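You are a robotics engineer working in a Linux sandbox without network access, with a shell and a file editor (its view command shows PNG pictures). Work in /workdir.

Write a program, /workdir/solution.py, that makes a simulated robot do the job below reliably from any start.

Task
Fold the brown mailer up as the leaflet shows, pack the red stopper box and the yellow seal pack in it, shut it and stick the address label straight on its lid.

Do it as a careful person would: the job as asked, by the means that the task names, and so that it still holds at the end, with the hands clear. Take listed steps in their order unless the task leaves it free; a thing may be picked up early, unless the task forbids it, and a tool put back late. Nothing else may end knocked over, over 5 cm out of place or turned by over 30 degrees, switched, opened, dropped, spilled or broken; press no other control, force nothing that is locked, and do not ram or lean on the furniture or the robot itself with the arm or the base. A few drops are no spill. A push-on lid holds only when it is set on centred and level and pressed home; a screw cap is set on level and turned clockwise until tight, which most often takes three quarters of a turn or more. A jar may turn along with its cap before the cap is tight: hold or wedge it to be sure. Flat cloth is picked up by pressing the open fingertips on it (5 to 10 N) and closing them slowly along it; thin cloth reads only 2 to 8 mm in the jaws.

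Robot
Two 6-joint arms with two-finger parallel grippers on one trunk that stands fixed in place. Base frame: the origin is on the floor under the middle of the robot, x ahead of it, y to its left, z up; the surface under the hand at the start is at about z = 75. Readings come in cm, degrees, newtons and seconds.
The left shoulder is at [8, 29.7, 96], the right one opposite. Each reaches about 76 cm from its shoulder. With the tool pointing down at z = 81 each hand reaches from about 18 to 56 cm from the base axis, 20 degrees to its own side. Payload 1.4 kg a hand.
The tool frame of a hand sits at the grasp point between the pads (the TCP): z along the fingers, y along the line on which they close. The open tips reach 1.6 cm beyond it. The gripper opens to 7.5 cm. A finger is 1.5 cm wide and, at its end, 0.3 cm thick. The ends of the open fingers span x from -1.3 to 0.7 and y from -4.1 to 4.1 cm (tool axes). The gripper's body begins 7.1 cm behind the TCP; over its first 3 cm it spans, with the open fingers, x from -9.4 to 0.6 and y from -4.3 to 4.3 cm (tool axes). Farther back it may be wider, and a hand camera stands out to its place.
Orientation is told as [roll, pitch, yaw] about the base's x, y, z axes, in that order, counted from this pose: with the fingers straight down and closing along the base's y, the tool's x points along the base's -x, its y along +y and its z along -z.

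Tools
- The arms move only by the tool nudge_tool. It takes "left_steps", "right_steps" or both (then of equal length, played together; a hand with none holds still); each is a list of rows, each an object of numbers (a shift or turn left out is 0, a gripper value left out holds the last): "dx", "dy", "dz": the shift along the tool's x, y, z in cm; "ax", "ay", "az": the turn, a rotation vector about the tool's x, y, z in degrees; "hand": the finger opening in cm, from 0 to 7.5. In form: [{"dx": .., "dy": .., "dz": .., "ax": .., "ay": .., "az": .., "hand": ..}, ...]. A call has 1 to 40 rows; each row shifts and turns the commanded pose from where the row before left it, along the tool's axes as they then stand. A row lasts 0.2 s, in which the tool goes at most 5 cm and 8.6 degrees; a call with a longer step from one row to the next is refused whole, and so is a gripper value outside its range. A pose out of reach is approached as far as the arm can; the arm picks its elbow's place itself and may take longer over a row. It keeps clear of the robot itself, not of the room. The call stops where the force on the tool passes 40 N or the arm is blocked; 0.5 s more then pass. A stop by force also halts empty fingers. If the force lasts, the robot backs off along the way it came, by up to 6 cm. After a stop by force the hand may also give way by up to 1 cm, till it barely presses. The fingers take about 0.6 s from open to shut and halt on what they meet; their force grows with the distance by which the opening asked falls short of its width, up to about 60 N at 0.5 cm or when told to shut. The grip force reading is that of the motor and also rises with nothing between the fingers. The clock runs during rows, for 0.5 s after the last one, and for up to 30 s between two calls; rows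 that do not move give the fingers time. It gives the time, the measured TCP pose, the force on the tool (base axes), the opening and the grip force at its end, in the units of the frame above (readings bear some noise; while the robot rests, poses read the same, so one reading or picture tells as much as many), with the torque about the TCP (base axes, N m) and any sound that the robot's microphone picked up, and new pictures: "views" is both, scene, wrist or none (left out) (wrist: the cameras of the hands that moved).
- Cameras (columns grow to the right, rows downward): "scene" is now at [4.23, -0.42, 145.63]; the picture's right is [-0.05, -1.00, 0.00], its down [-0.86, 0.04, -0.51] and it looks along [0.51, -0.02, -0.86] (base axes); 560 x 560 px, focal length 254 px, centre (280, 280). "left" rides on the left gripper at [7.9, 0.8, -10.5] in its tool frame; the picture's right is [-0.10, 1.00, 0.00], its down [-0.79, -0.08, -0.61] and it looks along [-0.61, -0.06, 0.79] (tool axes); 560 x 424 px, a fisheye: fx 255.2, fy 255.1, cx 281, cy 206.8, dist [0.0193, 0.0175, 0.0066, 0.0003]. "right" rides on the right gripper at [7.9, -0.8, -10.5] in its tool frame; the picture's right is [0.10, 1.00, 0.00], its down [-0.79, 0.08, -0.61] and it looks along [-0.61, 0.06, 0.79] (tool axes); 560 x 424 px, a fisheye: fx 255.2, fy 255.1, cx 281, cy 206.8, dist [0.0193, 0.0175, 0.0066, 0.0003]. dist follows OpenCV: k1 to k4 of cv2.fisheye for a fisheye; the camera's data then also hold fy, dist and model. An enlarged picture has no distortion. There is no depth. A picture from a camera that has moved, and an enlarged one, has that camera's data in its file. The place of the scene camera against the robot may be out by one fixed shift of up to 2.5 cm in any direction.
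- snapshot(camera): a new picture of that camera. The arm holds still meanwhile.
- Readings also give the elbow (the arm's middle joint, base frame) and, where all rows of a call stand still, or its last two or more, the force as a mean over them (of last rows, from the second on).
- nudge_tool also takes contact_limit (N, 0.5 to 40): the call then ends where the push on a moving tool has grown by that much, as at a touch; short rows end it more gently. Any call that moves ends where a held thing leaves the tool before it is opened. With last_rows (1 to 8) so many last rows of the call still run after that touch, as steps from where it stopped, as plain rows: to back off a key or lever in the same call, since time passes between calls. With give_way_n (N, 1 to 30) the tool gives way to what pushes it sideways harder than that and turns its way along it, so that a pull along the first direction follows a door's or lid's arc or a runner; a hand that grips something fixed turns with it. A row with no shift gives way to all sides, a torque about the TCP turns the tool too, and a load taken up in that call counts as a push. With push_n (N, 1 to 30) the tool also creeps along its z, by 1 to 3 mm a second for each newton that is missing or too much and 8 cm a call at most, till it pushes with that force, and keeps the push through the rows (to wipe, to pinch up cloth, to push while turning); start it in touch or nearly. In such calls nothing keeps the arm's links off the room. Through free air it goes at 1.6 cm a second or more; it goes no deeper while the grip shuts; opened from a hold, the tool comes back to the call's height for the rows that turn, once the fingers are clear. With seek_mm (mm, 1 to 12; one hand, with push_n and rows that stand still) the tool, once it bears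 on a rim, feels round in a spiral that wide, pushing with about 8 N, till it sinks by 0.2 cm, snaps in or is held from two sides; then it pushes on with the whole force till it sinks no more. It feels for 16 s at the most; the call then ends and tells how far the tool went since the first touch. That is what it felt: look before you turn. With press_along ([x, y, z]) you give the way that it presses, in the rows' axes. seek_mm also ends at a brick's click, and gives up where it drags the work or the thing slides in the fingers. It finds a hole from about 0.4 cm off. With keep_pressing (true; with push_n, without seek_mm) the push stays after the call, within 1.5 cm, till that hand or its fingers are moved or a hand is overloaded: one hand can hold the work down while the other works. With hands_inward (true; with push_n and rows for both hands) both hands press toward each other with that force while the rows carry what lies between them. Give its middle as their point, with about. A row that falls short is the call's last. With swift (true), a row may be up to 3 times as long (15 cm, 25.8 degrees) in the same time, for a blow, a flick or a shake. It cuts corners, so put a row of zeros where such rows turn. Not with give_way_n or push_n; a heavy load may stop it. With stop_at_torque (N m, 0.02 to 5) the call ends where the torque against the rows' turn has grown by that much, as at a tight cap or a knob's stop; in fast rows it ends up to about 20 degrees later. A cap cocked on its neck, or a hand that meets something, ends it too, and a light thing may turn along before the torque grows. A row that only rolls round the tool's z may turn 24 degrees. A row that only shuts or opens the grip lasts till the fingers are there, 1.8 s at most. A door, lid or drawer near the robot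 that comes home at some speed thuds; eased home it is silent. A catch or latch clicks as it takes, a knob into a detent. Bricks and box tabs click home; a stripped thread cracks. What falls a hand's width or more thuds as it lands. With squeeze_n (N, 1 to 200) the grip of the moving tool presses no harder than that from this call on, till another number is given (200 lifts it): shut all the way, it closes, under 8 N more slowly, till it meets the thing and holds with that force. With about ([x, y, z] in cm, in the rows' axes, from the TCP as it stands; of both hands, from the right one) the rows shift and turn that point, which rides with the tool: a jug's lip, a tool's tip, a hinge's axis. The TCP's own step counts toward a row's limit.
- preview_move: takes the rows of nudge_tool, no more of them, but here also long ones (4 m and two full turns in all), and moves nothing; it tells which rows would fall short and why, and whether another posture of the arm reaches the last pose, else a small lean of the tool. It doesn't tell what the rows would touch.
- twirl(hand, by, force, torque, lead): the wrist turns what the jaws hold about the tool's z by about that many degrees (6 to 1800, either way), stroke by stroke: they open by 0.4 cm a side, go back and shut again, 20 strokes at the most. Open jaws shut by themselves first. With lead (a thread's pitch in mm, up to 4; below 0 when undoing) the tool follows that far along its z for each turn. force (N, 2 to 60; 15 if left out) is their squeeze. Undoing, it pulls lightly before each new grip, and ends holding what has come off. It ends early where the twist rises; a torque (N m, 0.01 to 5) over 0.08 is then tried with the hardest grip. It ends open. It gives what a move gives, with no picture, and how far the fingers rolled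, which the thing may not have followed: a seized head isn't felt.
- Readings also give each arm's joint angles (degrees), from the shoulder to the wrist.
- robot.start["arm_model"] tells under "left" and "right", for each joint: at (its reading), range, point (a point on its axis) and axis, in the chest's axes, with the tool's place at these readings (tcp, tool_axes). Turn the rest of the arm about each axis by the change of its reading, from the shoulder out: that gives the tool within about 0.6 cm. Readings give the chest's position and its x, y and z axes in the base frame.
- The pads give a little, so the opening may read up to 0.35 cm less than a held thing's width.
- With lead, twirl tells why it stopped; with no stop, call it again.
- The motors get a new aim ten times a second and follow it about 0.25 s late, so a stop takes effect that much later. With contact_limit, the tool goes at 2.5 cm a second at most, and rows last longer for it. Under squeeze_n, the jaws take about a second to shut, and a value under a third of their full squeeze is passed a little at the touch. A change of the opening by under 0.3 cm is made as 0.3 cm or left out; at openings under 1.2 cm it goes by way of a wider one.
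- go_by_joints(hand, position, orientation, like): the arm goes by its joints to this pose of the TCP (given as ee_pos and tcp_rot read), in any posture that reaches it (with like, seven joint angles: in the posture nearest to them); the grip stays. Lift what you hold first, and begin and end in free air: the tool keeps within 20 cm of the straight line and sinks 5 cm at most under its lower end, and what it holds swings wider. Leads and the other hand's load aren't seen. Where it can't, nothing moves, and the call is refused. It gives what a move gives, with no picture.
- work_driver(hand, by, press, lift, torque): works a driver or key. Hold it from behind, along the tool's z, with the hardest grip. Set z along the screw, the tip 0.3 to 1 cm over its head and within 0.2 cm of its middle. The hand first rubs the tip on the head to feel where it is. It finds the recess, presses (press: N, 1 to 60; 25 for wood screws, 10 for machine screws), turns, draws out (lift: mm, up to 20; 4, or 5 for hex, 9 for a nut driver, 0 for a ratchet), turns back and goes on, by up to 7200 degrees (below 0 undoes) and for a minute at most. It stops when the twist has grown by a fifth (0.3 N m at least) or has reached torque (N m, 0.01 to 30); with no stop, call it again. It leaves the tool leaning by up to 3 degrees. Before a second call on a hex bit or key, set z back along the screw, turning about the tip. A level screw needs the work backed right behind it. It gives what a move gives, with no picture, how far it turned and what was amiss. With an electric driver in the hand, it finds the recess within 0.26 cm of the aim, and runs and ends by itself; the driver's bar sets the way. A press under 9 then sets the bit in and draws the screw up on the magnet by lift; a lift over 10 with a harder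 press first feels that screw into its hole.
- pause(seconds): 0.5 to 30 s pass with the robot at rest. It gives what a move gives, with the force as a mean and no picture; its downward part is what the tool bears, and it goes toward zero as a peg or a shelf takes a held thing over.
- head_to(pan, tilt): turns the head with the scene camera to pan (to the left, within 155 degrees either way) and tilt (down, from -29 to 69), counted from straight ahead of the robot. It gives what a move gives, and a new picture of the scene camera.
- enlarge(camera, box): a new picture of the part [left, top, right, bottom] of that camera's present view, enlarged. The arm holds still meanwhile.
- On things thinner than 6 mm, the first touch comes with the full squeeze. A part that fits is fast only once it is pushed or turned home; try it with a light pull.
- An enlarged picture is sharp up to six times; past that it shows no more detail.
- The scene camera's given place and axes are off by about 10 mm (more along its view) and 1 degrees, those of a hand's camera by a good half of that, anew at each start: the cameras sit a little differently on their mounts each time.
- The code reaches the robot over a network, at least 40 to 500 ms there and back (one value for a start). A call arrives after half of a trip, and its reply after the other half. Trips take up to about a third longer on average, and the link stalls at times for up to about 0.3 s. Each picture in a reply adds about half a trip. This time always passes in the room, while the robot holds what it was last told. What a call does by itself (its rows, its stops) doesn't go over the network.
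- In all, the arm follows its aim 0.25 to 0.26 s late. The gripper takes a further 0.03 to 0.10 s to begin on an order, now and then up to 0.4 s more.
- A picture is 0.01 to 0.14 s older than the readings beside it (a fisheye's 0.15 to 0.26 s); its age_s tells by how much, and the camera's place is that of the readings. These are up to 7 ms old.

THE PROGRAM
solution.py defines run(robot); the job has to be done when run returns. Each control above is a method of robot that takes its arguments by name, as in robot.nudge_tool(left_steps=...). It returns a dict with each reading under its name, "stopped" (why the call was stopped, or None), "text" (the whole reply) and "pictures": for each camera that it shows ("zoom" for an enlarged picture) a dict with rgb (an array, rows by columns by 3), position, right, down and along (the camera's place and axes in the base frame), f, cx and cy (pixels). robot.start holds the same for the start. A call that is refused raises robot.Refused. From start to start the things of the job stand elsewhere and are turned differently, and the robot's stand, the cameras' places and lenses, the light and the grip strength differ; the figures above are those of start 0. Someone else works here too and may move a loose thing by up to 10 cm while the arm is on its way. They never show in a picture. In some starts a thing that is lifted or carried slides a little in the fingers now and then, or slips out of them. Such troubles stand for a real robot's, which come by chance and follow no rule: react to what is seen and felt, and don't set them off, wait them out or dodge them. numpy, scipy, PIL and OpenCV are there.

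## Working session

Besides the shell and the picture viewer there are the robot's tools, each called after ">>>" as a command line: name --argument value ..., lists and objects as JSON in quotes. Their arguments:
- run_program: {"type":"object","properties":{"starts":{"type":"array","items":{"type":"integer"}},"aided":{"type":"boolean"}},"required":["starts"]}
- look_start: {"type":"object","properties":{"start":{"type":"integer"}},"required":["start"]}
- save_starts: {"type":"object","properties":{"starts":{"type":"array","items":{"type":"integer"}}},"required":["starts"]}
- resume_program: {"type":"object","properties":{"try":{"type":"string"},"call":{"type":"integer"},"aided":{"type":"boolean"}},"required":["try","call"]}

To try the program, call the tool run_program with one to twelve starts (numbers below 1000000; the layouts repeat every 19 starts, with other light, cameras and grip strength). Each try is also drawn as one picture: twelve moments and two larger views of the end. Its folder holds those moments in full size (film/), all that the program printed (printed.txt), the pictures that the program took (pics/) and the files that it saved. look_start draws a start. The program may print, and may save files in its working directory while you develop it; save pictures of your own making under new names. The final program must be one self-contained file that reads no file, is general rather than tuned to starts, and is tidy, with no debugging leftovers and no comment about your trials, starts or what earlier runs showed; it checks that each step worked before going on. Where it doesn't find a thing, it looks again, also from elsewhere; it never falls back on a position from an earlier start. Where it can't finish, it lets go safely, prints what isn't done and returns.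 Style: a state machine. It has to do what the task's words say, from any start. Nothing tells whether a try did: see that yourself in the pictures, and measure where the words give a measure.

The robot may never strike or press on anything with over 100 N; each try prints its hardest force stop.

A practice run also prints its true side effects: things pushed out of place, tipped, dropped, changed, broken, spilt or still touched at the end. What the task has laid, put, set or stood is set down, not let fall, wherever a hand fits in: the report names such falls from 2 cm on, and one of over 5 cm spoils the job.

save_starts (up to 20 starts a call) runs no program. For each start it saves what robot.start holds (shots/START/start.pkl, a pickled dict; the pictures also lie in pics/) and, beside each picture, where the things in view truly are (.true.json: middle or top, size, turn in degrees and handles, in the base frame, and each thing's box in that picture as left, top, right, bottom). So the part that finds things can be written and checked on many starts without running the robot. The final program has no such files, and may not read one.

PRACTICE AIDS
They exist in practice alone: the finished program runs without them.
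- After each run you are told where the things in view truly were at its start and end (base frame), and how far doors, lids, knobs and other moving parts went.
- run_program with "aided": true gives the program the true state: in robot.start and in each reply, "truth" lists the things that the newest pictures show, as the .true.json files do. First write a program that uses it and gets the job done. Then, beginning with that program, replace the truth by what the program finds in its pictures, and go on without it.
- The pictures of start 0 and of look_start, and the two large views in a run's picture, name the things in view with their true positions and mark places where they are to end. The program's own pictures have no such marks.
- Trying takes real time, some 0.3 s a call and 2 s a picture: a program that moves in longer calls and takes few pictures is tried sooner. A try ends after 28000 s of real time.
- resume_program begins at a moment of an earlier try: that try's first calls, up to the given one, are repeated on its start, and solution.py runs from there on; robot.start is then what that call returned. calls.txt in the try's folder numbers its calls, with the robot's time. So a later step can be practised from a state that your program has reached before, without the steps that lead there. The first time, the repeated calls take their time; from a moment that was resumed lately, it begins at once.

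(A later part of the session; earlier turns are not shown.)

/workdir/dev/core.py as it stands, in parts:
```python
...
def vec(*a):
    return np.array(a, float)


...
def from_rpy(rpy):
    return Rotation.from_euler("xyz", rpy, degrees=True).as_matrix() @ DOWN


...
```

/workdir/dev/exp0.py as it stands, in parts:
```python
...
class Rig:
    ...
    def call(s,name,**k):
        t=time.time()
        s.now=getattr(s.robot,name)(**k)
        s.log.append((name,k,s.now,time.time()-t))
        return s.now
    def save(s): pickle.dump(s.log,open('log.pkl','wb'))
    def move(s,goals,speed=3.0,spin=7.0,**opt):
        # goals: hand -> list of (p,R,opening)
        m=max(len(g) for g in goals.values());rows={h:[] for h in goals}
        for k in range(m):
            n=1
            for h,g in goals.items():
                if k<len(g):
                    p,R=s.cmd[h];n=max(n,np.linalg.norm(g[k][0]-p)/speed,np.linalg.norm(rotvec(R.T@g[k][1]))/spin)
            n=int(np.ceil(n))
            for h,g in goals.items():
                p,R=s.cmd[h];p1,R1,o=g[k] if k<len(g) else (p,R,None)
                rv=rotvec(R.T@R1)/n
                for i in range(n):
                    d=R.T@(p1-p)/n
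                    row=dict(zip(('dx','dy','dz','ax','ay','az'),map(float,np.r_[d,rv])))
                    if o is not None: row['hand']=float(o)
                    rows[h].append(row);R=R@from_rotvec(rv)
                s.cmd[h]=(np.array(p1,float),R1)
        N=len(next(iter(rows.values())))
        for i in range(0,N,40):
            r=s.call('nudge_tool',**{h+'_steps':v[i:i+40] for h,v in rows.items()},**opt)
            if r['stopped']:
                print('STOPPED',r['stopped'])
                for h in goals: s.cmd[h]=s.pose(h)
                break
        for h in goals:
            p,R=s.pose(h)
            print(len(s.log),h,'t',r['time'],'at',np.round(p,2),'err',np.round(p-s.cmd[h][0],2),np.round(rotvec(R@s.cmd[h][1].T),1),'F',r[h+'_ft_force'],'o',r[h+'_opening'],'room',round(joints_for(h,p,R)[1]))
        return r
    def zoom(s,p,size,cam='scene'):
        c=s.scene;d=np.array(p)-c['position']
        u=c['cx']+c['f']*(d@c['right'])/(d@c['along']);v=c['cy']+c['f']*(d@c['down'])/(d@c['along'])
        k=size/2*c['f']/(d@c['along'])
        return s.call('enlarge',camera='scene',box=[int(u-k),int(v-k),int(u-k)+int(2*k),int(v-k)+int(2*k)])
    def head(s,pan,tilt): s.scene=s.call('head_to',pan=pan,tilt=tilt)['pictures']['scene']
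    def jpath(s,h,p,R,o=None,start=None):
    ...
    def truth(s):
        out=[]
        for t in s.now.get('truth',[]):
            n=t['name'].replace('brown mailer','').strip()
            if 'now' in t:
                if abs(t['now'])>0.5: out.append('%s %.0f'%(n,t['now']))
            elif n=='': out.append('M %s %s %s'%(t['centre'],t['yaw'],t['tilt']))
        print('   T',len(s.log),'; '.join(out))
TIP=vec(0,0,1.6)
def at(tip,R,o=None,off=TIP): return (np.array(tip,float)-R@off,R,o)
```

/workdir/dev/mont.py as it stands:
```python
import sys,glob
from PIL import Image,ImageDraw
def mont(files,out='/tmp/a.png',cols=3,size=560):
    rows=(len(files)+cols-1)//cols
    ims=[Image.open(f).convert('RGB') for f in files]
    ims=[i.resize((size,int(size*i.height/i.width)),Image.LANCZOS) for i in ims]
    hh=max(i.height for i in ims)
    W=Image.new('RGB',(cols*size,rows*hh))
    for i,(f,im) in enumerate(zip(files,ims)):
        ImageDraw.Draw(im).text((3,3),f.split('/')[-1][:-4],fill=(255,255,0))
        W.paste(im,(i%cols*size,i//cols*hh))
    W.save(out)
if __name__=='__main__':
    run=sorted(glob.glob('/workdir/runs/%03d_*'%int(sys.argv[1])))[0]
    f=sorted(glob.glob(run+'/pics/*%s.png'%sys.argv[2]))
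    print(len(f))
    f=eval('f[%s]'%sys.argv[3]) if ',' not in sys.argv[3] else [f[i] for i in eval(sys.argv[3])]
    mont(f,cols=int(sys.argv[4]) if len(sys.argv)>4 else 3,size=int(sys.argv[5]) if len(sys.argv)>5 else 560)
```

>>> run_program --starts '[16,35,54,73]' --aided true

```text
start 16: the program ran to its end; ended at 26 s after 16 calls; force stops 0; side effects: sp mailer is still touched; picture: runs/008_start16/film.png
truly, at the start (base frame, cm): brown mailer middle [43.1, -3.4, 75.1], turned -90.0 degrees; red stopper box middle [47.7, 32.6, 76.4], turned -5.0 degrees; brown mailer inside top [43.5, -3.4, 75.3], turned -90.0 degrees; yellow seal pack middle [66.2, 35.9, 75.9], turned 152.0 degrees; address label middle [50.5, -35.8, 82.5], turned -76.0 degrees; brown mailer right front ear middle [33.5, -15.7, 75.1], turned to -0.0 degrees (shut 90.0, open 0.0); brown mailer left front ear middle [33.5, 8.8, 75.1], turned to -0.0 degrees (shut 90.0, open 0.0); brown mailer front wall middle [33.4, -3.4, 75.1], turned to 0.0 degrees (shut 90.0, open 0.0); brown mailer left wall top middle [43.1, 13.9, 75.1], turned to 0.0 degrees (shut 90.0, open 0.0); brown mailer right outer wall middle [43.1, -16.8, 75.1], turned to 0.0 degrees (shut 90.0, open 0.0); brown mailer left inner wall middle [43.1, 17.7, 75.1], turned to 0.0 degrees (shut 90.0, open 0.0); brown mailer left outer wall middle [43.1, 10.0, 75.1], turned to 0.0 degrees (shut 90.0, open 0.0); brown mailer right wall top middle [43.0, -20.7, 75.1], turned to 0.0 degrees (shut 90.0, open 0.0); brown mailer right inner wall middle [43.0, -24.5, 75.1], turned to 0.0 degrees (shut 90.0, open 0.0); brown mailer right back ear middle [52.6, -15.7, 75.1], turned to 0.0 degrees (shut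 90.0, open 0.0); brown mailer left back ear middle [52.7, 8.8, 75.1], turned to 0.0 degrees (shut 90.0, open 0.0)
truly, at the end (base frame, cm): brown mailer middle [43.1, -3.4, 75.1], turned -90.0 degrees; red stopper box middle [47.7, 32.6, 76.4], turned -5.0 degrees; brown mailer inside top [43.5, -3.4, 75.3], turned -90.0 degrees; yellow seal pack middle [66.2, 35.9, 75.9], turned 152.0 degrees; address label middle [50.5, -35.8, 82.5], turned -76.0 degrees; brown mailer right outer wall middle [43.1, -16.8, 75.1], turned to 0.0 degrees (shut 90.0, open 0.0); brown mailer front wall middle [33.4, -3.4, 75.1], turned to 0.0 degrees (shut 90.0, open 0.0); brown mailer back wall middle [52.8, -3.4, 75.1], turned to 0.0 degrees (shut 90.0, open 0.0); brown mailer right back ear middle [52.6, -15.7, 75.1], turned to 0.0 degrees (shut 90.0, open 0.0); brown mailer right front ear middle [33.5, -15.7, 75.2], turned to 0.0 degrees (shut 90.0, open 0.0); brown mailer right wall top middle [43.0, -20.7, 75.2], turned to -0.0 degrees (shut 90.0, open 0.0); brown mailer left outer wall middle [43.1, 10.0, 75.1], turned to 0.0 degrees (shut 90.0, open 0.0); brown mailer right inner wall middle [43.0, -24.5, 75.2], turned to -0.0 degrees (shut 90.0, open 0.0); brown mailer left back ear middle [52.7, 8.8, 75.2], turned to 0.0 degrees (shut 90.0, open 0.0); brown mailer left front ear middle [33.5, 8.8, 75.2], turned to 0.0 degrees (shut 90.0, open 0.0); brown mailer left inner wall middle [43.1, 17.7, 75.2], turned to 0.2 degrees (shut 90.0, open 0.0)
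truly, parts that move: brown mailer right front ear turns from 90 (shut) to 0 (open) degrees: -0 at the start, -0 to -0 on the way, 0 at the end; brown mailer left front ear turns from 90 (shut) to 0 (open) degrees: -0 at the start, -0 to -0 on the way, 0 at the end; brown mailer front wall turns from 90 (shut) to 0 (open) degrees: 0 at the start, 0 to 0 on the way, 0 at the end; brown mailer left wall top turns from 90 (shut) to 0 (open) degrees: 0 at the start, 0 to 2.2 on the way, 0.1 at the end; brown mailer right outer wall turns from 90 (shut) to 0 (open) degrees: 0 at the start, 0 to 0 on the way, 0 at the end; brown mailer left inner wall turns from 90 (shut) to 0 (open) degrees: 0 at the start, 0 to 1.9 on the way, 0.2 at the end; brown mailer left outer wall turns from 90 (shut) to 0 (open) degrees: 0 at the start, 0 to 3.5 on the way, 0 at the end; brown mailer right wall top turns from 90 (shut) to 0 (open) degrees: 0 at the start, 0 to 0 on the way, -0 at the end
2 right t 3.6 at [42.9  -7.58 88.79] err [-0.2  -0.03  0.04] [-0.4  0.3 -0.2] F [-4.1, -0.9, -0.3] o 0.0 room 30
3 left t 5.9 at [42.91 23.12 89.56] err [-0.19  0.07  0.06] [0.2 0.4 0.3] F [-2.8, -0.6, 0.1] o 0.0 room 24
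4 right t 9.0 at [43.12 -7.35 76.69] err [0.02 0.2  1.94] [ 0.5  0.2 -0.2] F [-4.3, -3.2, 8.3] o 0.0 room 51
4 left t 9.0 at [43.26 23.01 76.39] err [ 0.16 -0.04  0.69] [ 0.2 -0.1  0.1] F [3.8, 1.4, 3.2] o 0.0 room 48
5 left t 11.1 at [43.4  21.53 76.42] err [0.3  1.38 0.42] [ 2.1 -0.4  0.2] F [0.5, 4.4, 2.9] o 0.0 room 49
   T 6 M [43.1, -3.4, 75.1] -90.0 0
7 left t 13.6 at [43.37 21.46 77.87] err [ 0.27  1.34 -0.58] [ 2.2 -0.6  0. ] F [1.0, 3.2, -0.5] o 0.0 room 47
   T 8 M [43.1, -3.4, 75.1] -90.0 0; left inner wall 2; left wall top 2; left outer wall 4
9 left t 15.9 at [42.91 19.91 80.6 ] err [-0.19  0.46 -0.55] [ 1.4  0.3 -0.3] F [0.2, -0.5, -0.6] o 0.0 room 42
   T 10 M [43.1, -3.4, 75.1] -90.0 0
11 left t 19.0 at [43.   16.72 85.49] err [-0.1   0.37 -0.52] [ 1.1  0.4 -0.1] F [-0.8, 0.7, 0.2] o 0.0 room 34
   T 12 M [43.1, -3.4, 75.1] -90.0 0
13 left t 22.8 at [43.13 10.58 89.57] err [0.03 0.19 0.12] [ 0.2 -0.3 -0.2] F [-2.1, 1.3, 0.4] o 0.0 room 29
   T 14 M [43.1, -3.4, 75.1] -90.0 0
15 left t 25.1 at [43.15 20.69 94.01] err [ 0.05  0.14 -0.49] [ 0.6  0.6 -0. ] F [-0.5, -0.6, -1.2] o 0.0 room 15
   T 16 M [43.1, -3.4, 75.1] -90.0 0
[3.1, 3.1, 3.0, 4.4, 5.1, 1.8, 4.9, 2.1, 4.3, 2.0, 6.8, 1.9, 8.3, 2.3, 4.7, 1.9] 1798157594.6137433 59.73881530761719

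start 35: the program ran to its end; ended at 21 s after 16 calls; force stops 0; side effects: sp mailer is still touched; picture: runs/008_start35/film.png
truly, at the start (base frame, cm): brown mailer middle [43.1, -3.4, 75.1], turned -90.0 degrees; red stopper box middle [47.7, 32.6, 76.4], turned -5.0 degrees; brown mailer inside top [43.5, -3.4, 75.3], turned -90.0 degrees; yellow seal pack middle [66.2, 35.9, 75.9], turned 152.0 degrees; address label middle [50.5, -35.8, 82.5], turned -76.0 degrees; brown mailer right front ear middle [33.5, -15.7, 75.1], turned to -0.0 degrees (shut 90.0, open 0.0); brown mailer front wall middle [33.4, -3.4, 75.1], turned to 0.0 degrees (shut 90.0, open 0.0); brown mailer right outer wall middle [43.1, -16.8, 75.1], turned to 0.0 degrees (shut 90.0, open 0.0); brown mailer right wall top middle [43.0, -20.7, 75.1], turned to 0.0 degrees (shut 90.0, open 0.0); brown mailer right inner wall middle [43.0, -24.5, 75.1], turned to 0.0 degrees (shut 90.0, open 0.0); brown mailer left front ear middle [33.5, 8.8, 75.1], turned to -0.0 degrees (shut 90.0, open 0.0); brown mailer right back ear middle [52.6, -15.7, 75.1], turned to 0.0 degrees (shut 90.0, open 0.0); brown mailer back wall middle [52.8, -3.4, 75.1], turned to -0.0 degrees (shut 90.0, open 0.0); brown mailer left outer wall middle [43.1, 10.0, 75.1], turned to 0.0 degrees (shut 90.0, open 0.0); brown mailer left wall top middle [43.1, 13.9, 75.1], turned to 0.0 degrees (shut 90.0, open 0.0); brown mailer left back ear middle [52.7, 8.8, 75.1], turned to 0.0 degrees (shut 90.0, open 0.0)
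truly, at the end (base frame, cm): brown mailer middle [43.1, -3.4, 75.1], turned -90.0 degrees; red stopper box middle [47.8, 32.6, 76.4], turned -5.0 degrees; brown mailer inside top [43.5, -3.4, 75.3], turned -90.0 degrees; yellow seal pack middle [66.2, 35.9, 75.9], turned 152.0 degrees; address label middle [50.5, -35.8, 82.5], turned -76.0 degrees; brown mailer right outer wall middle [43.1, -16.8, 75.1], turned to 0.0 degrees (shut 90.0, open 0.0); brown mailer front wall middle [33.4, -3.4, 75.1], turned to 0.0 degrees (shut 90.0, open 0.0); brown mailer back wall middle [52.8, -3.4, 75.1], turned to 0.0 degrees (shut 90.0, open 0.0); brown mailer right front ear middle [33.5, -15.7, 75.2], turned to 0.0 degrees (shut 90.0, open 0.0); brown mailer right back ear middle [52.6, -15.7, 75.1], turned to 0.0 degrees (shut 90.0, open 0.0); brown mailer right wall top middle [43.0, -20.7, 75.2], turned to -0.0 degrees (shut 90.0, open 0.0); brown mailer left outer wall middle [43.1, 10.0, 75.1], turned to 0.0 degrees (shut 90.0, open 0.0); brown mailer right inner wall middle [43.0, -24.5, 75.2], turned to -0.0 degrees (shut 90.0, open 0.0); brown mailer left front ear middle [33.5, 8.8, 75.2], turned to 0.0 degrees (shut 90.0, open 0.0); brown mailer left back ear middle [52.7, 8.8, 75.2], turned to 0.0 degrees (shut 90.0, open 0.0); brown mailer lid middle [62.3, -3.5, 75.1], turned to -0.0 degrees (shut 90.0, open 0.0)
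truly, parts that move: brown mailer right front ear turns from 90 (shut) to 0 (open) degrees: -0 at the start, -0 to -0 on the way, 0 at the end; brown mailer front wall turns from 90 (shut) to 0 (open) degrees: 0 at the start, 0 to 0 on the way, 0 at the end; brown mailer right outer wall turns from 90 (shut) to 0 (open) degrees: 0 at the start, 0 to 0 on the way, 0 at the end; brown mailer right wall top turns from 90 (shut) to 0 (open) degrees: 0 at the start, 0 to 0 on the way, -0 at the end; brown mailer right inner wall turns from 90 (shut) to 0 (open) degrees: 0 at the start, 0 to 0 on the way, -0 at the end; brown mailer left front ear turns from 90 (shut) to 0 (open) degrees: -0 at the start, -0 to -0 on the way, 0 at the end; brown mailer right back ear turns from 90 (shut) to 0 (open) degrees: 0 at the start, 0 to 0 on the way, 0 at the end; brown mailer back wall turns from 90 (shut) to 0 (open) degrees: -0 at the start, -0 to -0 on the way, 0 at the end
2 right t 3.0 at [42.85 -7.51 88.91] err [-0.25  0.04  0.16] [-0.3  0.3 -0.3] F [-1.4, -0.2, 0.1] o 0.0 room 30
3 left t 6.2 at [42.98 23.91 89.27] err [-0.12  0.18  0.24] [ 0.3 -0.5  0. ] F [-4.9, -1.8, 0.2] o 0.0 room 21
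4 right t 9.0 at [43.14 -7.49 76.67] err [0.04 0.06 1.92] [ 0.9  0.3 -0.4] F [-2.6, -2.1, 6.5] o 0.0 room 52
4 left t 9.0 at [43.18 23.85 76.18] err [0.08 0.12 0.95] [ 0.3 -0.3  0.1] F [-2.7, -1.5, 4.9] o 0.0 room 39
5 left t 10.7 at [43.35 20.8  76.41] err [ 0.25 -0.03  0.88] [-0.4 -0.1  0.2] F [0.3, -0.1, 3.6] o 0.0 room 38
   T 6 M [43.1, -3.4, 75.1] -90.0 0
7 left t 12.4 at [43.   20.71 77.79] err [-0.1  -0.09 -0.19] [-0.5  0.1  0.1] F [0.7, 0.7, -0.5] o 0.0 room 38
   T 8 M [43.1, -3.4, 75.1] -90.0 0
9 left t 13.9 at [43.1  20.07 80.58] err [ 0.   -0.05 -0.1 ] [-0.4 -0.2  0.1] F [3.4, 0.4, -2.1] o 0.0 room 38
   T 10 M [43.1, -3.4, 75.1] -90.0 0
11 left t 16.1 at [42.97 17.11 85.32] err [-0.13  0.08 -0.21] [-0.2 -0.   0.1] F [0.6, -0.2, -0.1] o 0.0 room 38
   T 12 M [43.1, -3.4, 75.1] -90.0 0
13 left t 19.2 at [42.88 11.13 88.62] err [-0.22  0.06 -0.36] [-0.2  0.7  0. ] F [0.8, 0.3, -0.6] o 0.0 room 38
   T 14 M [43.1, -3.4, 75.1] -90.0 0
15 left t 20.7 at [42.99 21.29 94.2 ] err [-0.11  0.06  0.17] [ 0.1 -0.2  0.1] F [-3.6, -1.5, -0.9] o 0.0 room 17
   T 16 M [43.1, -3.4, 75.1] -90.0 0
[2.7, 2.6, 3.9, 4.5, 4.6, 1.2, 3.5, 1.3, 3.7, 1.0, 5.8, 1.1, 7.5, 1.5, 3.4, 1.1] 1798157596.5262654 49.46788954734802

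start 54: the program ran to its end; ended at 21 s after 16 calls; force stops 0; side effects: sp mailer is still touched; picture: runs/008_start54/film.png
truly, at the start (base frame, cm): brown mailer middle [43.1, -3.4, 75.1], turned -90.0 degrees; red stopper box middle [47.7, 32.6, 76.4], turned -5.0 degrees; brown mailer inside top [43.5, -3.4, 75.3], turned -90.0 degrees; yellow seal pack middle [66.2, 35.9, 75.9], turned 152.0 degrees; address label middle [50.5, -35.8, 82.5], turned -76.0 degrees; brown mailer front wall middle [33.4, -3.4, 75.1], turned to 0.0 degrees (shut 90.0, open 0.0); brown mailer right front ear middle [33.5, -15.7, 75.1], turned to -0.0 degrees (shut 90.0, open 0.0); brown mailer right outer wall middle [43.1, -16.8, 75.1], turned to 0.0 degrees (shut 90.0, open 0.0); brown mailer right wall top middle [43.0, -20.7, 75.1], turned to 0.0 degrees (shut 90.0, open 0.0); brown mailer left front ear middle [33.5, 8.8, 75.1], turned to -0.0 degrees (shut 90.0, open 0.0); brown mailer right inner wall middle [43.0, -24.5, 75.1], turned to 0.0 degrees (shut 90.0, open 0.0); brown mailer left outer wall middle [43.1, 10.0, 75.1], turned to 0.0 degrees (shut 90.0, open 0.0); brown mailer back wall middle [52.8, -3.4, 75.1], turned to -0.0 degrees (shut 90.0, open 0.0); brown mailer right back ear middle [52.6, -15.7, 75.1], turned to 0.0 degrees (shut 90.0, open 0.0); brown mailer left wall top middle [43.1, 13.9, 75.1], turned to 0.0 degrees (shut 90.0, open 0.0); brown mailer left inner wall middle [43.1, 17.7, 75.1], turned to 0.0 degrees (shut 90.0, open 0.0)
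truly, at the end (base frame, cm): brown mailer middle [43.1, -3.4, 75.1], turned -90.0 degrees; red stopper box middle [47.7, 32.6, 76.4], turned -5.0 degrees; brown mailer inside top [43.5, -3.4, 75.3], turned -90.0 degrees; yellow seal pack middle [66.2, 35.9, 75.9], turned 152.0 degrees; address label middle [50.5, -35.8, 82.5], turned -76.0 degrees; brown mailer right outer wall middle [43.1, -16.8, 75.1], turned to 0.0 degrees (shut 90.0, open 0.0); brown mailer back wall middle [52.8, -3.5, 75.1], turned to 0.0 degrees (shut 90.0, open 0.0); brown mailer front wall middle [33.4, -3.4, 75.2], turned to 0.0 degrees (shut 90.0, open 0.0); brown mailer right back ear middle [52.6, -15.7, 75.1], turned to 0.0 degrees (shut 90.0, open 0.0); brown mailer right front ear middle [33.5, -15.7, 75.2], turned to 0.0 degrees (shut 90.0, open 0.0); brown mailer right wall top middle [43.0, -20.7, 75.2], turned to -0.0 degrees (shut 90.0, open 0.0); brown mailer left outer wall middle [43.1, 10.0, 75.1], turned to 0.0 degrees (shut 90.0, open 0.0); brown mailer right inner wall middle [43.0, -24.5, 75.2], turned to -0.0 degrees (shut 90.0, open 0.0); brown mailer left back ear middle [52.7, 8.8, 75.1], turned to 0.0 degrees (shut 90.0, open 0.0); brown mailer left front ear middle [33.5, 8.8, 75.2], turned to -0.0 degrees (shut 90.0, open 0.0); brown mailer left inner wall middle [43.1, 17.7, 75.3], turned to 1.2 degrees (shut 90.0, open 0.0)
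truly, parts that move: brown mailer front wall turns from 90 (shut) to 0 (open) degrees: 0 at the start, 0 to 0 on the way, 0 at the end; brown mailer right front ear turns from 90 (shut) to 0 (open) degrees: -0 at the start, -0 to -0 on the way, 0 at the end; brown mailer right outer wall turns from 90 (shut) to 0 (open) degrees: 0 at the start, 0 to 0 on the way, 0 at the end; brown mailer right wall top turns from 90 (shut) to 0 (open) degrees: 0 at the start, 0 to 0 on the way, -0 at the end; brown mailer left front ear turns from 90 (shut) to 0 (open) degrees: -0 at the start, -0 to -0 on the way, -0 at the end; brown mailer right inner wall turns from 90 (shut) to 0 (open) degrees: 0 at the start, 0 to 0 on the way, -0 at the end; brown mailer left outer wall turns from 90 (shut) to 0 (open) degrees: 0 at the start, 0 to 0 on the way, 0 at the end; brown mailer back wall turns from 90 (shut) to 0 (open) degrees: -0 at the start, -0 to -0 on the way, 0 at the end
2 right t 2.8 at [43.   -7.64 88.93] err [-0.1  -0.09  0.18] [-0.5  0.2 -0.3] F [-1.7, -0.7, -1.5] o 0.0 room 29
3 left t 6.2 at [43.16 23.08 89.81] err [ 0.06 -0.02  0.21] [ 0.1 -0.4 -0.3] F [1.3, -0.5, 0.8] o 0.0 room 24
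4 right t 9.0 at [43.24 -7.51 76.66] err [0.14 0.04 1.91] [ 0.9  0.2 -0.3] F [-4.4, -2.6, 6.7] o 0.0 room 52
4 left t 9.0 at [43.29 23.08 76.33] err [ 0.19 -0.02  0.53] [ 0.1 -0.4 -0.1] F [-1.2, 1.0, 5.7] o 0.0 room 24
5 left t 10.7 at [43.28 21.35 76.41] err [0.18 1.15 0.31] [ 2.6 -0.4  0.4] F [-0.9, 2.3, 2.8] o 0.0 room 20
   T 6 M [43.1, -3.4, 75.1] -90.0 0
7 left t 12.4 at [42.94 20.66 78.1 ] err [-0.16  0.49 -0.45] [1.3 0.2 0. ] F [0.1, 0.5, -0.8] o 0.0 room 20
   T 8 M [43.1, -3.4, 75.1] -90.0 0; left inner wall 1; left wall top 1
9 left t 13.9 at [43.   19.98 80.74] err [-0.1   0.48 -0.51] [ 1.1  0.2 -0.1] F [-0.9, 0.1, -0.6] o 0.0 room 19
   T 10 M [43.1, -3.4, 75.1] -90.0 0; left inner wall 1; left wall top 1
11 left t 16.2 at [43.   16.88 85.56] err [-0.1   0.48 -0.54] [ 1.1  0.3 -0.2] F [0.3, 0.8, -1.0] o 0.0 room 14
   T 12 M [43.1, -3.4, 75.1] -90.0 0; left inner wall 1; left wall top 1
13 left t 19.3 at [43.22 10.9  89.52] err [ 0.12  0.46 -0.03] [ 0.7 -0.6 -0.1] F [-1.0, 0.9, 0.7] o 0.0 room 6
   T 14 M [43.1, -3.4, 75.1] -90.0 0; left wall top 1; left inner wall 1
15 left t 20.8 at [43.09 20.22 94.26] err [-0.01  0.22 -0.34] [1.1 0.2 0.1] F [0.0, 0.4, -1.5] o 0.0 room 16
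   T 16 M [43.1, -3.4, 75.1] -90.0 0; left inner wall 1
[2.9, 2.4, 4.4, 4.6, 4.9, 1.1, 4.5, 1.1, 3.2, 1.1, 5.5, 1.1, 7.5, 1.6, 3.6, 1.0] 1798157596.247389 50.55296778678894

start 73: the program ran to its end; ended at 29 s after 16 calls; force stops 0; side effects: sp mailer is still touched; picture: runs/008_start73/film.png
truly, at the start (base frame, cm): brown mailer middle [43.1, -3.4, 75.1], turned -90.0 degrees; red stopper box middle [47.8, 32.6, 76.4], turned -5.0 degrees; brown mailer inside top [43.5, -3.4, 75.3], turned -90.0 degrees; yellow seal pack middle [66.3, 35.9, 75.9], turned 152.0 degrees; address label middle [50.5, -35.8, 82.5], turned -76.0 degrees; brown mailer left front ear middle [33.5, 8.8, 75.1], turned to -0.0 degrees (shut 90.0, open 0.0); brown mailer left wall top middle [43.1, 13.8, 75.1], turned to 0.0 degrees (shut 90.0, open 0.0); brown mailer left outer wall middle [43.1, 10.0, 75.1], turned to 0.0 degrees (shut 90.0, open 0.0); brown mailer left inner wall middle [43.1, 17.7, 75.1], turned to 0.0 degrees (shut 90.0, open 0.0); brown mailer front wall middle [33.4, -3.4, 75.1], turned to 0.0 degrees (shut 90.0, open 0.0); brown mailer left back ear middle [52.7, 8.8, 75.1], turned to 0.0 degrees (shut 90.0, open 0.0); brown mailer back wall middle [52.8, -3.5, 75.1], turned to -0.0 degrees (shut 90.0, open 0.0); brown mailer right front ear middle [33.5, -15.7, 75.1], turned to -0.0 degrees (shut 90.0, open 0.0); brown mailer right inner wall middle [43.0, -24.6, 75.1], turned to 0.0 degrees (shut 90.0, open 0.0); label feeder middle [54.4, -34.8, 78.7], turned -76.0 degrees; brown mailer right outer wall middle [43.0, -16.8, 75.1], turned to 0.0 degrees (shut 90.0, open 0.0)
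truly, at the end (base frame, cm): brown mailer middle [43.1, -3.4, 75.1], turned -90.0 degrees; red stopper box middle [47.9, 32.4, 76.4], turned -5.0 degrees; brown mailer inside top [43.5, -3.4, 75.3], turned -90.0 degrees; yellow seal pack middle [66.3, 35.9, 75.9], turned 152.0 degrees; address label middle [50.5, -35.8, 82.5], turned -76.0 degrees; brown mailer right outer wall middle [43.0, -16.8, 75.1], turned to 0.0 degrees (shut 90.0, open 0.0); brown mailer back wall middle [52.8, -3.5, 75.1], turned to 0.0 degrees (shut 90.0, open 0.0); brown mailer front wall middle [33.4, -3.4, 75.1], turned to 0.0 degrees (shut 90.0, open 0.0); brown mailer right back ear middle [52.6, -15.7, 75.1], turned to 0.0 degrees (shut 90.0, open 0.0); brown mailer right front ear middle [33.5, -15.7, 75.2], turned to 0.0 degrees (shut 90.0, open 0.0); brown mailer right wall top middle [43.0, -20.7, 75.2], turned to -0.0 degrees (shut 90.0, open 0.0); brown mailer left outer wall middle [43.1, 10.0, 75.1], turned to 0.0 degrees (shut 90.0, open 0.0); brown mailer right inner wall middle [43.0, -24.6, 75.2], turned to -0.0 degrees (shut 90.0, open 0.0); brown mailer left back ear middle [52.7, 8.8, 75.2], turned to 0.0 degrees (shut 90.0, open 0.0); brown mailer left front ear middle [33.5, 8.8, 75.2], turned to 0.0 degrees (shut 90.0, open 0.0); brown mailer left inner wall middle [43.1, 17.7, 75.2], turned to -0.0 degrees (shut 90.0, open 0.0)
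truly, parts that move: brown mailer left front ear turns from 90 (shut) to 0 (open) degrees: -0 at the start, -0 to -0 on the way, 0 at the end; brown mailer left wall top turns from 90 (shut) to 0 (open) degrees: 0 at the start, 0 to 0 on the way, -0 at the end; brown mailer left outer wall turns from 90 (shut) to 0 (open) degrees: 0 at the start, 0 to 0 on the way, 0 at the end; brown mailer left inner wall turns from 90 (shut) to 0 (open) degrees: 0 at the start, 0 to 0 on the way, -0 at the end; brown mailer front wall turns from 90 (shut) to 0 (open) degrees: 0 at the start, 0 to 0 on the way, 0 at the end; brown mailer left back ear turns from 90 (shut) to 0 (open) degrees: 0 at the start, 0 to 0 on the way, 0 at the end; brown mailer back wall turns from 90 (shut) to 0 (open) degrees: -0 at the start, -0 to -0 on the way, 0 at the end; brown mailer right front ear turns from 90 (shut) to 0 (open) degrees: -0 at the start, -0 to -0 on the way, 0 at the end
2 right t 6.0 at [43.17 -7.81 88.98] err [ 0.07 -0.26  0.23] [-0.2 -0.1 -0.3] F [-4.8, -0.9, -0.6] o 0.0 room 30
3 left t 9.7 at [43.05 23.74 89.31] err [-0.05 -0.08  0.22] [ 0.2 -0.1 -0.3] F [-1.4, -0.8, -0.6] o 0.0 room 30
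4 right t 12.8 at [43.19 -7.54 76.69] err [0.09 0.01 1.94] [ 0.3 -0.3 -0.1] F [-1.6, -2.3, 7.2] o 0.0 room 52
4 left t 12.8 at [43.33 23.94 77.5 ] err [0.23 0.12 2.21] [ 0.3 -0.2 -0. ] F [-5.4, -1.1, 15.3] o 0.0 room 38
5 left t 14.9 at [44.19 23.03 77.12] err [1.09 2.11 1.53] [ 2.6 -0.6  2.8] F [-2.7, 6.6, 12.3] o 0.0 room 33
   T 6 M [43.1, -3.4, 75.1] -90.0 0
7 left t 17.3 at [43.28 21.4  77.6 ] err [ 0.18  0.51 -0.44] [1.2 0.4 0.5] F [2.0, 0.3, -0.9] o 0.0 room 33
   T 8 M [43.1, -3.4, 75.1] -90.0 0
9 left t 19.5 at [43.02 20.55 80.18] err [-0.08  0.33 -0.55] [ 1.   0.4 -0.1] F [-0.2, 0.7, -0.3] o 0.0 room 32
   T 10 M [43.1, -3.4, 75.1] -90.0 0
11 left t 22.5 at [43.03 17.48 85.01] err [-0.07  0.36 -0.58] [ 1.   0.3 -0.1] F [-0.8, 0.1, -1.2] o 0.0 room 27
   T 12 M [43.1, -3.4, 75.1] -90.0 0
13 left t 26.3 at [43.   11.45 88.61] err [-0.1   0.29 -0.42] [ 0.5  0.5 -0.1] F [1.1, -0.3, -0.4] o 0.0 room 17
   T 14 M [43.1, -3.4, 75.1] -90.0 0
15 left t 28.5 at [42.96 21.   94.06] err [-0.14  0.2  -0.33] [0.3 0.7 0.1] F [-1.7, -0.9, -1.2] o 0.0 room 23
   T 16 M [43.1, -3.4, 75.1] -90.0 0
[3.0, 6.3, 4.7, 5.3, 5.1, 2.4, 6.1, 1.9, 4.8, 1.8, 6.0, 2.0, 8.5, 1.9, 4.6, 2.4] 1798157596.1809652 66.8579785823822
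```

```bash
cd /workdir; ls runs
```

```text
002_start16
003_start16
004_start16
005_start16
006_start16
008_start16
008_start35
008_start54
008_start73
```

```bash
cd /workdir/dev
python3 - <<'E'
s=open('exp0.py').read()
s=s.replace("            print(len(s.log),h,","            s.note(len(s.log),h,").replace("        print('   T',","        s.note('   T',")
s=s.replace("    def save(s):","    def note(s,*a): print(*a,file=open('log.txt','a'))\n    def save(s):")
open('exp0.py','w').write(s)
E
cat > e2.py <<'E'
def run(robot):
    V={216.8:0,290.7:1,226.1:2,272.7:3}[robot.start['pictures']['scene']['f']]
    g=Rig(robot)
    g.head(0,60)
    if V==1:
        g.move({'left':g.jpath('left',vec(15,55,97),from_rpy([0,0,60]))})
        g.move({'right':g.jpath('right',vec(15,-55,97),from_rpy([0,0,-60]))})
        g.zoom(vec(50,-3,75),60)
        for p in ((38,9),(38,-16),(62,6),(62,-12)): g.zoom(vec(*p,75),30)
    RR=from_rpy([20,0,0])
    RL=from_rpy([[-20,-35,-10,-45][V],0,0])
    c=vec(43.1,-7,75.25)
    g.move({'right':g.jpath('right',*at(c+vec(0,0,12),RR,0))})
    g.move({'left':g.jpath('left',*at(vec(34.5,13,88),RL,0))})
    g.move({'right':[at(c+vec(0,0,2),RR,0),at(c+vec(0,0,-2),RR,0)]},speed=1.5)
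    for x in (34.5,51.8):
        g.move({'left':[at(vec(x,13,80),RL,0),at(vec(x,13,77),RL,0),at(vec(x,13,74.2),RL,0)]},speed=1.5)
        g.move({'left':[at(vec(x,10.2,74.5),RL,0)]},speed=0.5)
        r=4.1
        def arc(a,r=r): return at(vec(x,6.05+r*np.cos(np.radians(a)),75.1+r*np.sin(np.radians(a))),RL,0)
        a0=0
        for a in (20,40,60,90) if x<40 else (30,60):
            g.move({'left':[arc(b) for b in np.linspace(a0,a,4)[1:]]},speed=0.6);a0=a
            g.zoom(vec(x,9,78),20);g.truth()
        g.move({'left':[at(vec(x,13,83),RL,0)]})
        g.zoom(vec(x,9,78),20);g.truth()
    g.save()
E
cat core.py exp0.py e2.py > ../solution.py
```

```text
(no output)
```

>>> run_program --starts '[16,35,54]' --aided true

```text
start 16: the program ran to its end; ended at 39 s after 24 calls; force stops 1, the hardest at 40 N; side effects: sp mailer is still touched; picture: runs/009_start16/film.png
truly, at the start (base frame, cm): brown mailer middle [43.1, -3.4, 75.1], turned -90.0 degrees; red stopper box middle [47.7, 32.6, 76.4], turned -5.0 degrees; brown mailer inside top [43.5, -3.4, 75.3], turned -90.0 degrees; yellow seal pack middle [66.2, 35.9, 75.9], turned 152.0 degrees; address label middle [50.5, -35.8, 82.5], turned -76.0 degrees; brown mailer right front ear middle [33.5, -15.7, 75.1], turned to -0.0 degrees (shut 90.0, open 0.0); brown mailer left front ear middle [33.5, 8.8, 75.1], turned to -0.0 degrees (shut 90.0, open 0.0); brown mailer front wall middle [33.4, -3.4, 75.1], turned to 0.0 degrees (shut 90.0, open 0.0); brown mailer left wall top middle [43.1, 13.9, 75.1], turned to 0.0 degrees (shut 90.0, open 0.0); brown mailer right outer wall middle [43.1, -16.8, 75.1], turned to 0.0 degrees (shut 90.0, open 0.0); brown mailer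 left inner wall middle [43.1, 17.7, 75.1], turned to 0.0 degrees (shut 90.0, open 0.0); brown mailer left outer wall middle [43.1, 10.0, 75.1], turned to 0.0 degrees (shut 90.0, open 0.0); brown mailer right wall top middle [43.0, -20.7, 75.1], turned to 0.0 degrees (shut 90.0, open 0.0); brown mailer right inner wall middle [43.0, -24.5, 75.1], turned to 0.0 degrees (shut 90.0, open 0.0); brown mailer right back ear middle [52.6, -15.7, 75.1], turned to 0.0 degrees (shut 90.0, open 0.0); brown mailer left back ear middle [52.7, 8.8, 75.1], turned to 0.0 degrees (shut 90.0, open 0.0)
truly, at the end (base frame, cm): brown mailer middle [43.1, -4.0, 75.1], turned -89.0 degrees; red stopper box middle [47.7, 32.6, 76.4], turned -5.0 degrees; brown mailer inside top [43.5, -4.0, 75.3], turned -89.0 degrees; yellow seal pack middle [66.2, 35.9, 75.9], turned 152.0 degrees; address label middle [50.5, -35.8, 82.5], turned -76.0 degrees; brown mailer front wall middle [33.4, -4.2, 75.2], turned to 0.0 degrees (shut 90.0, open 0.0); brown mailer left back ear middle [52.4, 8.5, 75.2], turned to 0.1 degrees (shut 90.0, open 0.0); brown mailer right outer wall middle [43.3, -17.4, 75.1], turned to -0.0 degrees (shut 90.0, open 0.0); brown mailer back wall middle [52.8, -3.8, 75.1], turned to -0.0 degrees (shut 90.0, open 0.0); brown mailer left wall top middle [42.7, 13.3, 75.1], turned to 0.0 degrees (shut 90.0, open 0.0); brown mailer left inner wall middle [42.6, 17.1, 75.2], turned to 0.0 degrees (shut 90.0, open 0.0); brown mailer left outer wall middle [42.8, 9.4, 75.1], turned to -0.0 degrees (shut 90.0, open 0.0); brown mailer right front ear middle [33.7, -16.4, 75.2], turned to 0.0 degrees (shut 90.0, open 0.0); brown mailer right back ear middle [52.9, -16.1, 75.2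], turned to 0.0 degrees (shut 90.0, open 0.0); brown mailer right wall top middle [43.4, -21.3, 75.1], turned to 0.0 degrees (shut 90.0, open 0.0); brown mailer left lid wing middle [62.1, 7.8, 75.2], turned to 0.0 degrees (shut 90.0, open 0.0)
truly, parts that move: brown mailer right front ear turns from 90 (shut) to 0 (open) degrees: -0 at the start, -0 to -0 on the way, 0 at the end; brown mailer left front ear turns from 90 (shut) to 0 (open) degrees: -0 at the start, -0 to -0 on the way, -0 at the end; brown mailer front wall turns from 90 (shut) to 0 (open) degrees: 0 at the start, 0 to 0 on the way, 0 at the end; brown mailer left wall top turns from 90 (shut) to 0 (open) degrees: 0 at the start, 0 to 0 on the way, 0 at the end; brown mailer right outer wall turns from 90 (shut) to 0 (open) degrees: 0 at the start, 0 to 0 on the way, -0 at the end; brown mailer left inner wall turns from 90 (shut) to 0 (open) degrees: 0 at the start, 0 to 0 on the way, 0 at the end; brown mailer left outer wall turns from 90 (shut) to 0 (open) degrees: 0 at the start, 0 to 0 on the way, -0 at the end; brown mailer right wall top turns from 90 (shut) to 0 (open) degrees: 0 at the start, 0 to 0 on the way, 0 at the end
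STOPPED stopped in row 10 (left hand): the force on the tool passed its limit at 40 N (the readings are from after the stop); the commanded pose is now the measured one

start 35: the program ran to its end; ended at 44 s after 31 calls; force stops 0; side effects: sp mailer is still touched; picture: runs/009_start35/film.png
truly, at the start (base frame, cm): brown mailer middle [43.1, -3.4, 75.1], turned -90.0 degrees; red stopper box middle [47.7, 32.6, 76.4], turned -5.0 degrees; brown mailer inside top [43.5, -3.4, 75.3], turned -90.0 degrees; yellow seal pack middle [66.2, 35.9, 75.9], turned 152.0 degrees; address label middle [50.5, -35.8, 82.5], turned -76.0 degrees; brown mailer right front ear middle [33.5, -15.7, 75.1], turned to -0.0 degrees (shut 90.0, open 0.0); brown mailer front wall middle [33.4, -3.4, 75.1], turned to 0.0 degrees (shut 90.0, open 0.0); brown mailer right outer wall middle [43.1, -16.8, 75.1], turned to 0.0 degrees (shut 90.0, open 0.0); brown mailer right wall top middle [43.0, -20.7, 75.1], turned to 0.0 degrees (shut 90.0, open 0.0); brown mailer right inner wall middle [43.0, -24.5, 75.1], turned to 0.0 degrees (shut 90.0, open 0.0); brown mailer left front ear middle [33.5, 8.8, 75.1], turned to -0.0 degrees (shut 90.0, open 0.0); brown mailer right back ear middle [52.6, -15.7, 75.1], turned to 0.0 degrees (shut 90.0, open 0.0); brown mailer back wall middle [52.8, -3.4, 75.1], turned to -0.0 degrees (shut 90.0, open 0.0); brown mailer left outer wall middle [43.1, 10.0, 75.1], turned to 0.0 degrees (shut 90.0, open 0.0); brown mailer left wall top middle [43.1, 13.9, 75.1], turned to 0.0 degrees (shut 90.0, open 0.0); brown mailer left back ear middle [52.7, 8.8, 75.1], turned to 0.0 degrees (shut 90.0, open 0.0)
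truly, at the end (base frame, cm): brown mailer middle [43.1, -3.4, 75.1], turned -90.0 degrees; red stopper box middle [47.7, 32.6, 76.4], turned -5.0 degrees; brown mailer inside top [43.5, -3.4, 75.3], turned -90.0 degrees; yellow seal pack middle [66.2, 35.9, 75.9], turned 152.0 degrees; address label middle [50.5, -35.8, 82.5], turned -76.0 degrees; brown mailer right outer wall middle [43.1, -16.8, 75.1], turned to 0.0 degrees (shut 90.0, open 0.0); brown mailer left back ear middle [52.6, 8.8, 75.2], turned to 0.0 degrees (shut 90.0, open 0.0); brown mailer back wall middle [52.8, -3.4, 75.1], turned to 0.0 degrees (shut 90.0, open 0.0); brown mailer front wall middle [33.4, -3.4, 75.2], turned to 0.1 degrees (shut 90.0, open 0.0); brown mailer left wall top middle [43.1, 13.8, 75.2], turned to -0.0 degrees (shut 90.0, open 0.0); brown mailer right back ear middle [52.7, -15.7, 75.1], turned to 0.0 degrees (shut 90.0, open 0.0); brown mailer left inner wall middle [43.1, 17.7, 75.2], turned to -0.0 degrees (shut 90.0, open 0.0); brown mailer left outer wall middle [43.1, 10.0, 75.2], turned to 0.0 degrees (shut 90.0, open 0.0); brown mailer right front ear middle [33.5, -15.7, 75.2], turned to 0.0 degrees (shut 90.0, open 0.0); brown mailer right wall top middle [43.1, -20.7, 75.2], turned to -0.0 degrees (shut 90.0, open 0.0); brown mailer left lid wing middle [62.3, 7.9, 75.2], turned to 0.0 degrees (shut 90.0, open 0.0)
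truly, parts that move: brown mailer right front ear turns from 90 (shut) to 0 (open) degrees: -0 at the start, -0 to -0 on the way, 0 at the end; brown mailer front wall turns from 90 (shut) to 0 (open) degrees: 0 at the start, 0 to 0.1 on the way, 0.1 at the end; brown mailer right outer wall turns from 90 (shut) to 0 (open) degrees: 0 at the start, 0 to 0 on the way, 0 at the end; brown mailer right wall top turns from 90 (shut) to 0 (open) degrees: 0 at the start, 0 to 0 on the way, -0 at the end; brown mailer right inner wall turns from 90 (shut) to 0 (open) degrees: 0 at the start, 0 to 0 on the way, -0 at the end; brown mailer left front ear turns from 90 (shut) to 0 (open) degrees: -0 at the start, -0 to -0 on the way, 0 at the end; brown mailer right back ear turns from 90 (shut) to 0 (open) degrees: 0 at the start, 0 to 0 on the way, 0 at the end; brown mailer back wall turns from 90 (shut) to 0 (open) degrees: -0 at the start, -0 to -0 on the way, 0 at the end

start 54: the program ran to its end; ended at 30 s after 24 calls; force stops 0; side effects: sp mailer is still touched; picture: runs/009_start54/film.png
truly, at the start (base frame, cm): brown mailer middle [43.1, -3.4, 75.1], turned -90.0 degrees; red stopper box middle [47.7, 32.6, 76.4], turned -5.0 degrees; brown mailer inside top [43.5, -3.4, 75.3], turned -90.0 degrees; yellow seal pack middle [66.2, 35.9, 75.9], turned 152.0 degrees; address label middle [50.5, -35.8, 82.5], turned -76.0 degrees; brown mailer front wall middle [33.4, -3.4, 75.1], turned to 0.0 degrees (shut 90.0, open 0.0); brown mailer right front ear middle [33.5, -15.7, 75.1], turned to -0.0 degrees (shut 90.0, open 0.0); brown mailer right outer wall middle [43.1, -16.8, 75.1], turned to 0.0 degrees (shut 90.0, open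 0.0); brown mailer right wall top middle [43.0, -20.7, 75.1], turned to 0.0 degrees (shut 90.0, open 0.0); brown mailer left front ear middle [33.5, 8.8, 75.1], turned to -0.0 degrees (shut 90.0, open 0.0); brown mailer right inner wall middle [43.0, -24.5, 75.1], turned to 0.0 degrees (shut 90.0, open 0.0); brown mailer left outer wall middle [43.1, 10.0, 75.1], turned to 0.0 degrees (shut 90.0, open 0.0); brown mailer back wall middle [52.8, -3.4, 75.1], turned to -0.0 degrees (shut 90.0, open 0.0); brown mailer right back ear middle [52.6, -15.7, 75.1], turned to 0.0 degrees (shut 90.0, open 0.0); brown mailer left wall top middle [43.1, 13.9, 75.1], turned to 0.0 degrees (shut 90.0, open 0.0); brown mailer left inner wall middle [43.1, 17.7, 75.1], turned to 0.0 degrees (shut 90.0, open 0.0)
truly, at the end (base frame, cm): brown mailer middle [43.0, -3.5, 75.1], turned -90.0 degrees; red stopper box middle [47.7, 32.6, 76.4], turned -5.0 degrees; brown mailer inside top [43.4, -3.5, 75.3], turned -90.0 degrees; yellow seal pack middle [66.2, 35.9, 75.9], turned 152.0 degrees; address label middle [50.5, -35.8, 82.5], turned -76.0 degrees; brown mailer left back ear middle [52.5, 8.9, 75.2], turned to 0.0 degrees (shut 90.0, open 0.0); brown mailer right outer wall middle [43.1, -16.9, 75.2], turned to 0.0 degrees (shut 90.0, open 0.0); brown mailer back wall middle [52.8, -3.4, 75.1], turned to 0.0 degrees (shut 90.0, open 0.0); brown mailer front wall middle [33.4, -3.6, 75.2], turned to 0.0 degrees (shut 90.0, open 0.0); brown mailer left wall top middle [42.9, 13.8, 75.2], turned to 0.0 degrees (shut 90.0, open 0.0); brown mailer left outer wall middle [42.9, 9.9, 75.1], turned to 0.0 degrees (shut 90.0, open 0.0); brown mailer right back ear middle [52.7, -15.7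, 75.2], turned to 0.0 degrees (shut 90.0, open 0.0); brown mailer left inner wall middle [42.9, 17.6, 75.2], turned to -0.0 degrees (shut 90.0, open 0.0); brown mailer right front ear middle [33.6, -15.8, 75.2], turned to 0.0 degrees (shut 90.0, open 0.0); brown mailer right wall top middle [43.2, -20.8, 75.2], turned to -0.0 degrees (shut 90.0, open 0.0); brown mailer left lid wing middle [62.2, 8.0, 75.2], turned to 0.0 degrees (shut 90.0, open 0.0)
truly, parts that move: brown mailer front wall turns from 90 (shut) to 0 (open) degrees: 0 at the start, 0 to 0 on the way, 0 at the end; brown mailer right front ear turns from 90 (shut) to 0 (open) degrees: -0 at the start, -0 to -0 on the way, 0 at the end; brown mailer right outer wall turns from 90 (shut) to 0 (open) degrees: 0 at the start, 0 to 0 on the way, 0 at the end; brown mailer right wall top turns from 90 (shut) to 0 (open) degrees: 0 at the start, 0 to 0 on the way, -0 at the end; brown mailer left front ear turns from 90 (shut) to 0 (open) degrees: -0 at the start, -0 to 8.2 on the way, -0 at the end; brown mailer right inner wall turns from 90 (shut) to 0 (open) degrees: 0 at the start, 0 to 0 on the way, -0 at the end; brown mailer left outer wall turns from 90 (shut) to 0 (open) degrees: 0 at the start, 0 to 0 on the way, 0 at the end; brown mailer back wall turns from 90 (shut) to 0 (open) degrees: -0 at the start, -0 to -0 on the way, 0 at the end
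```

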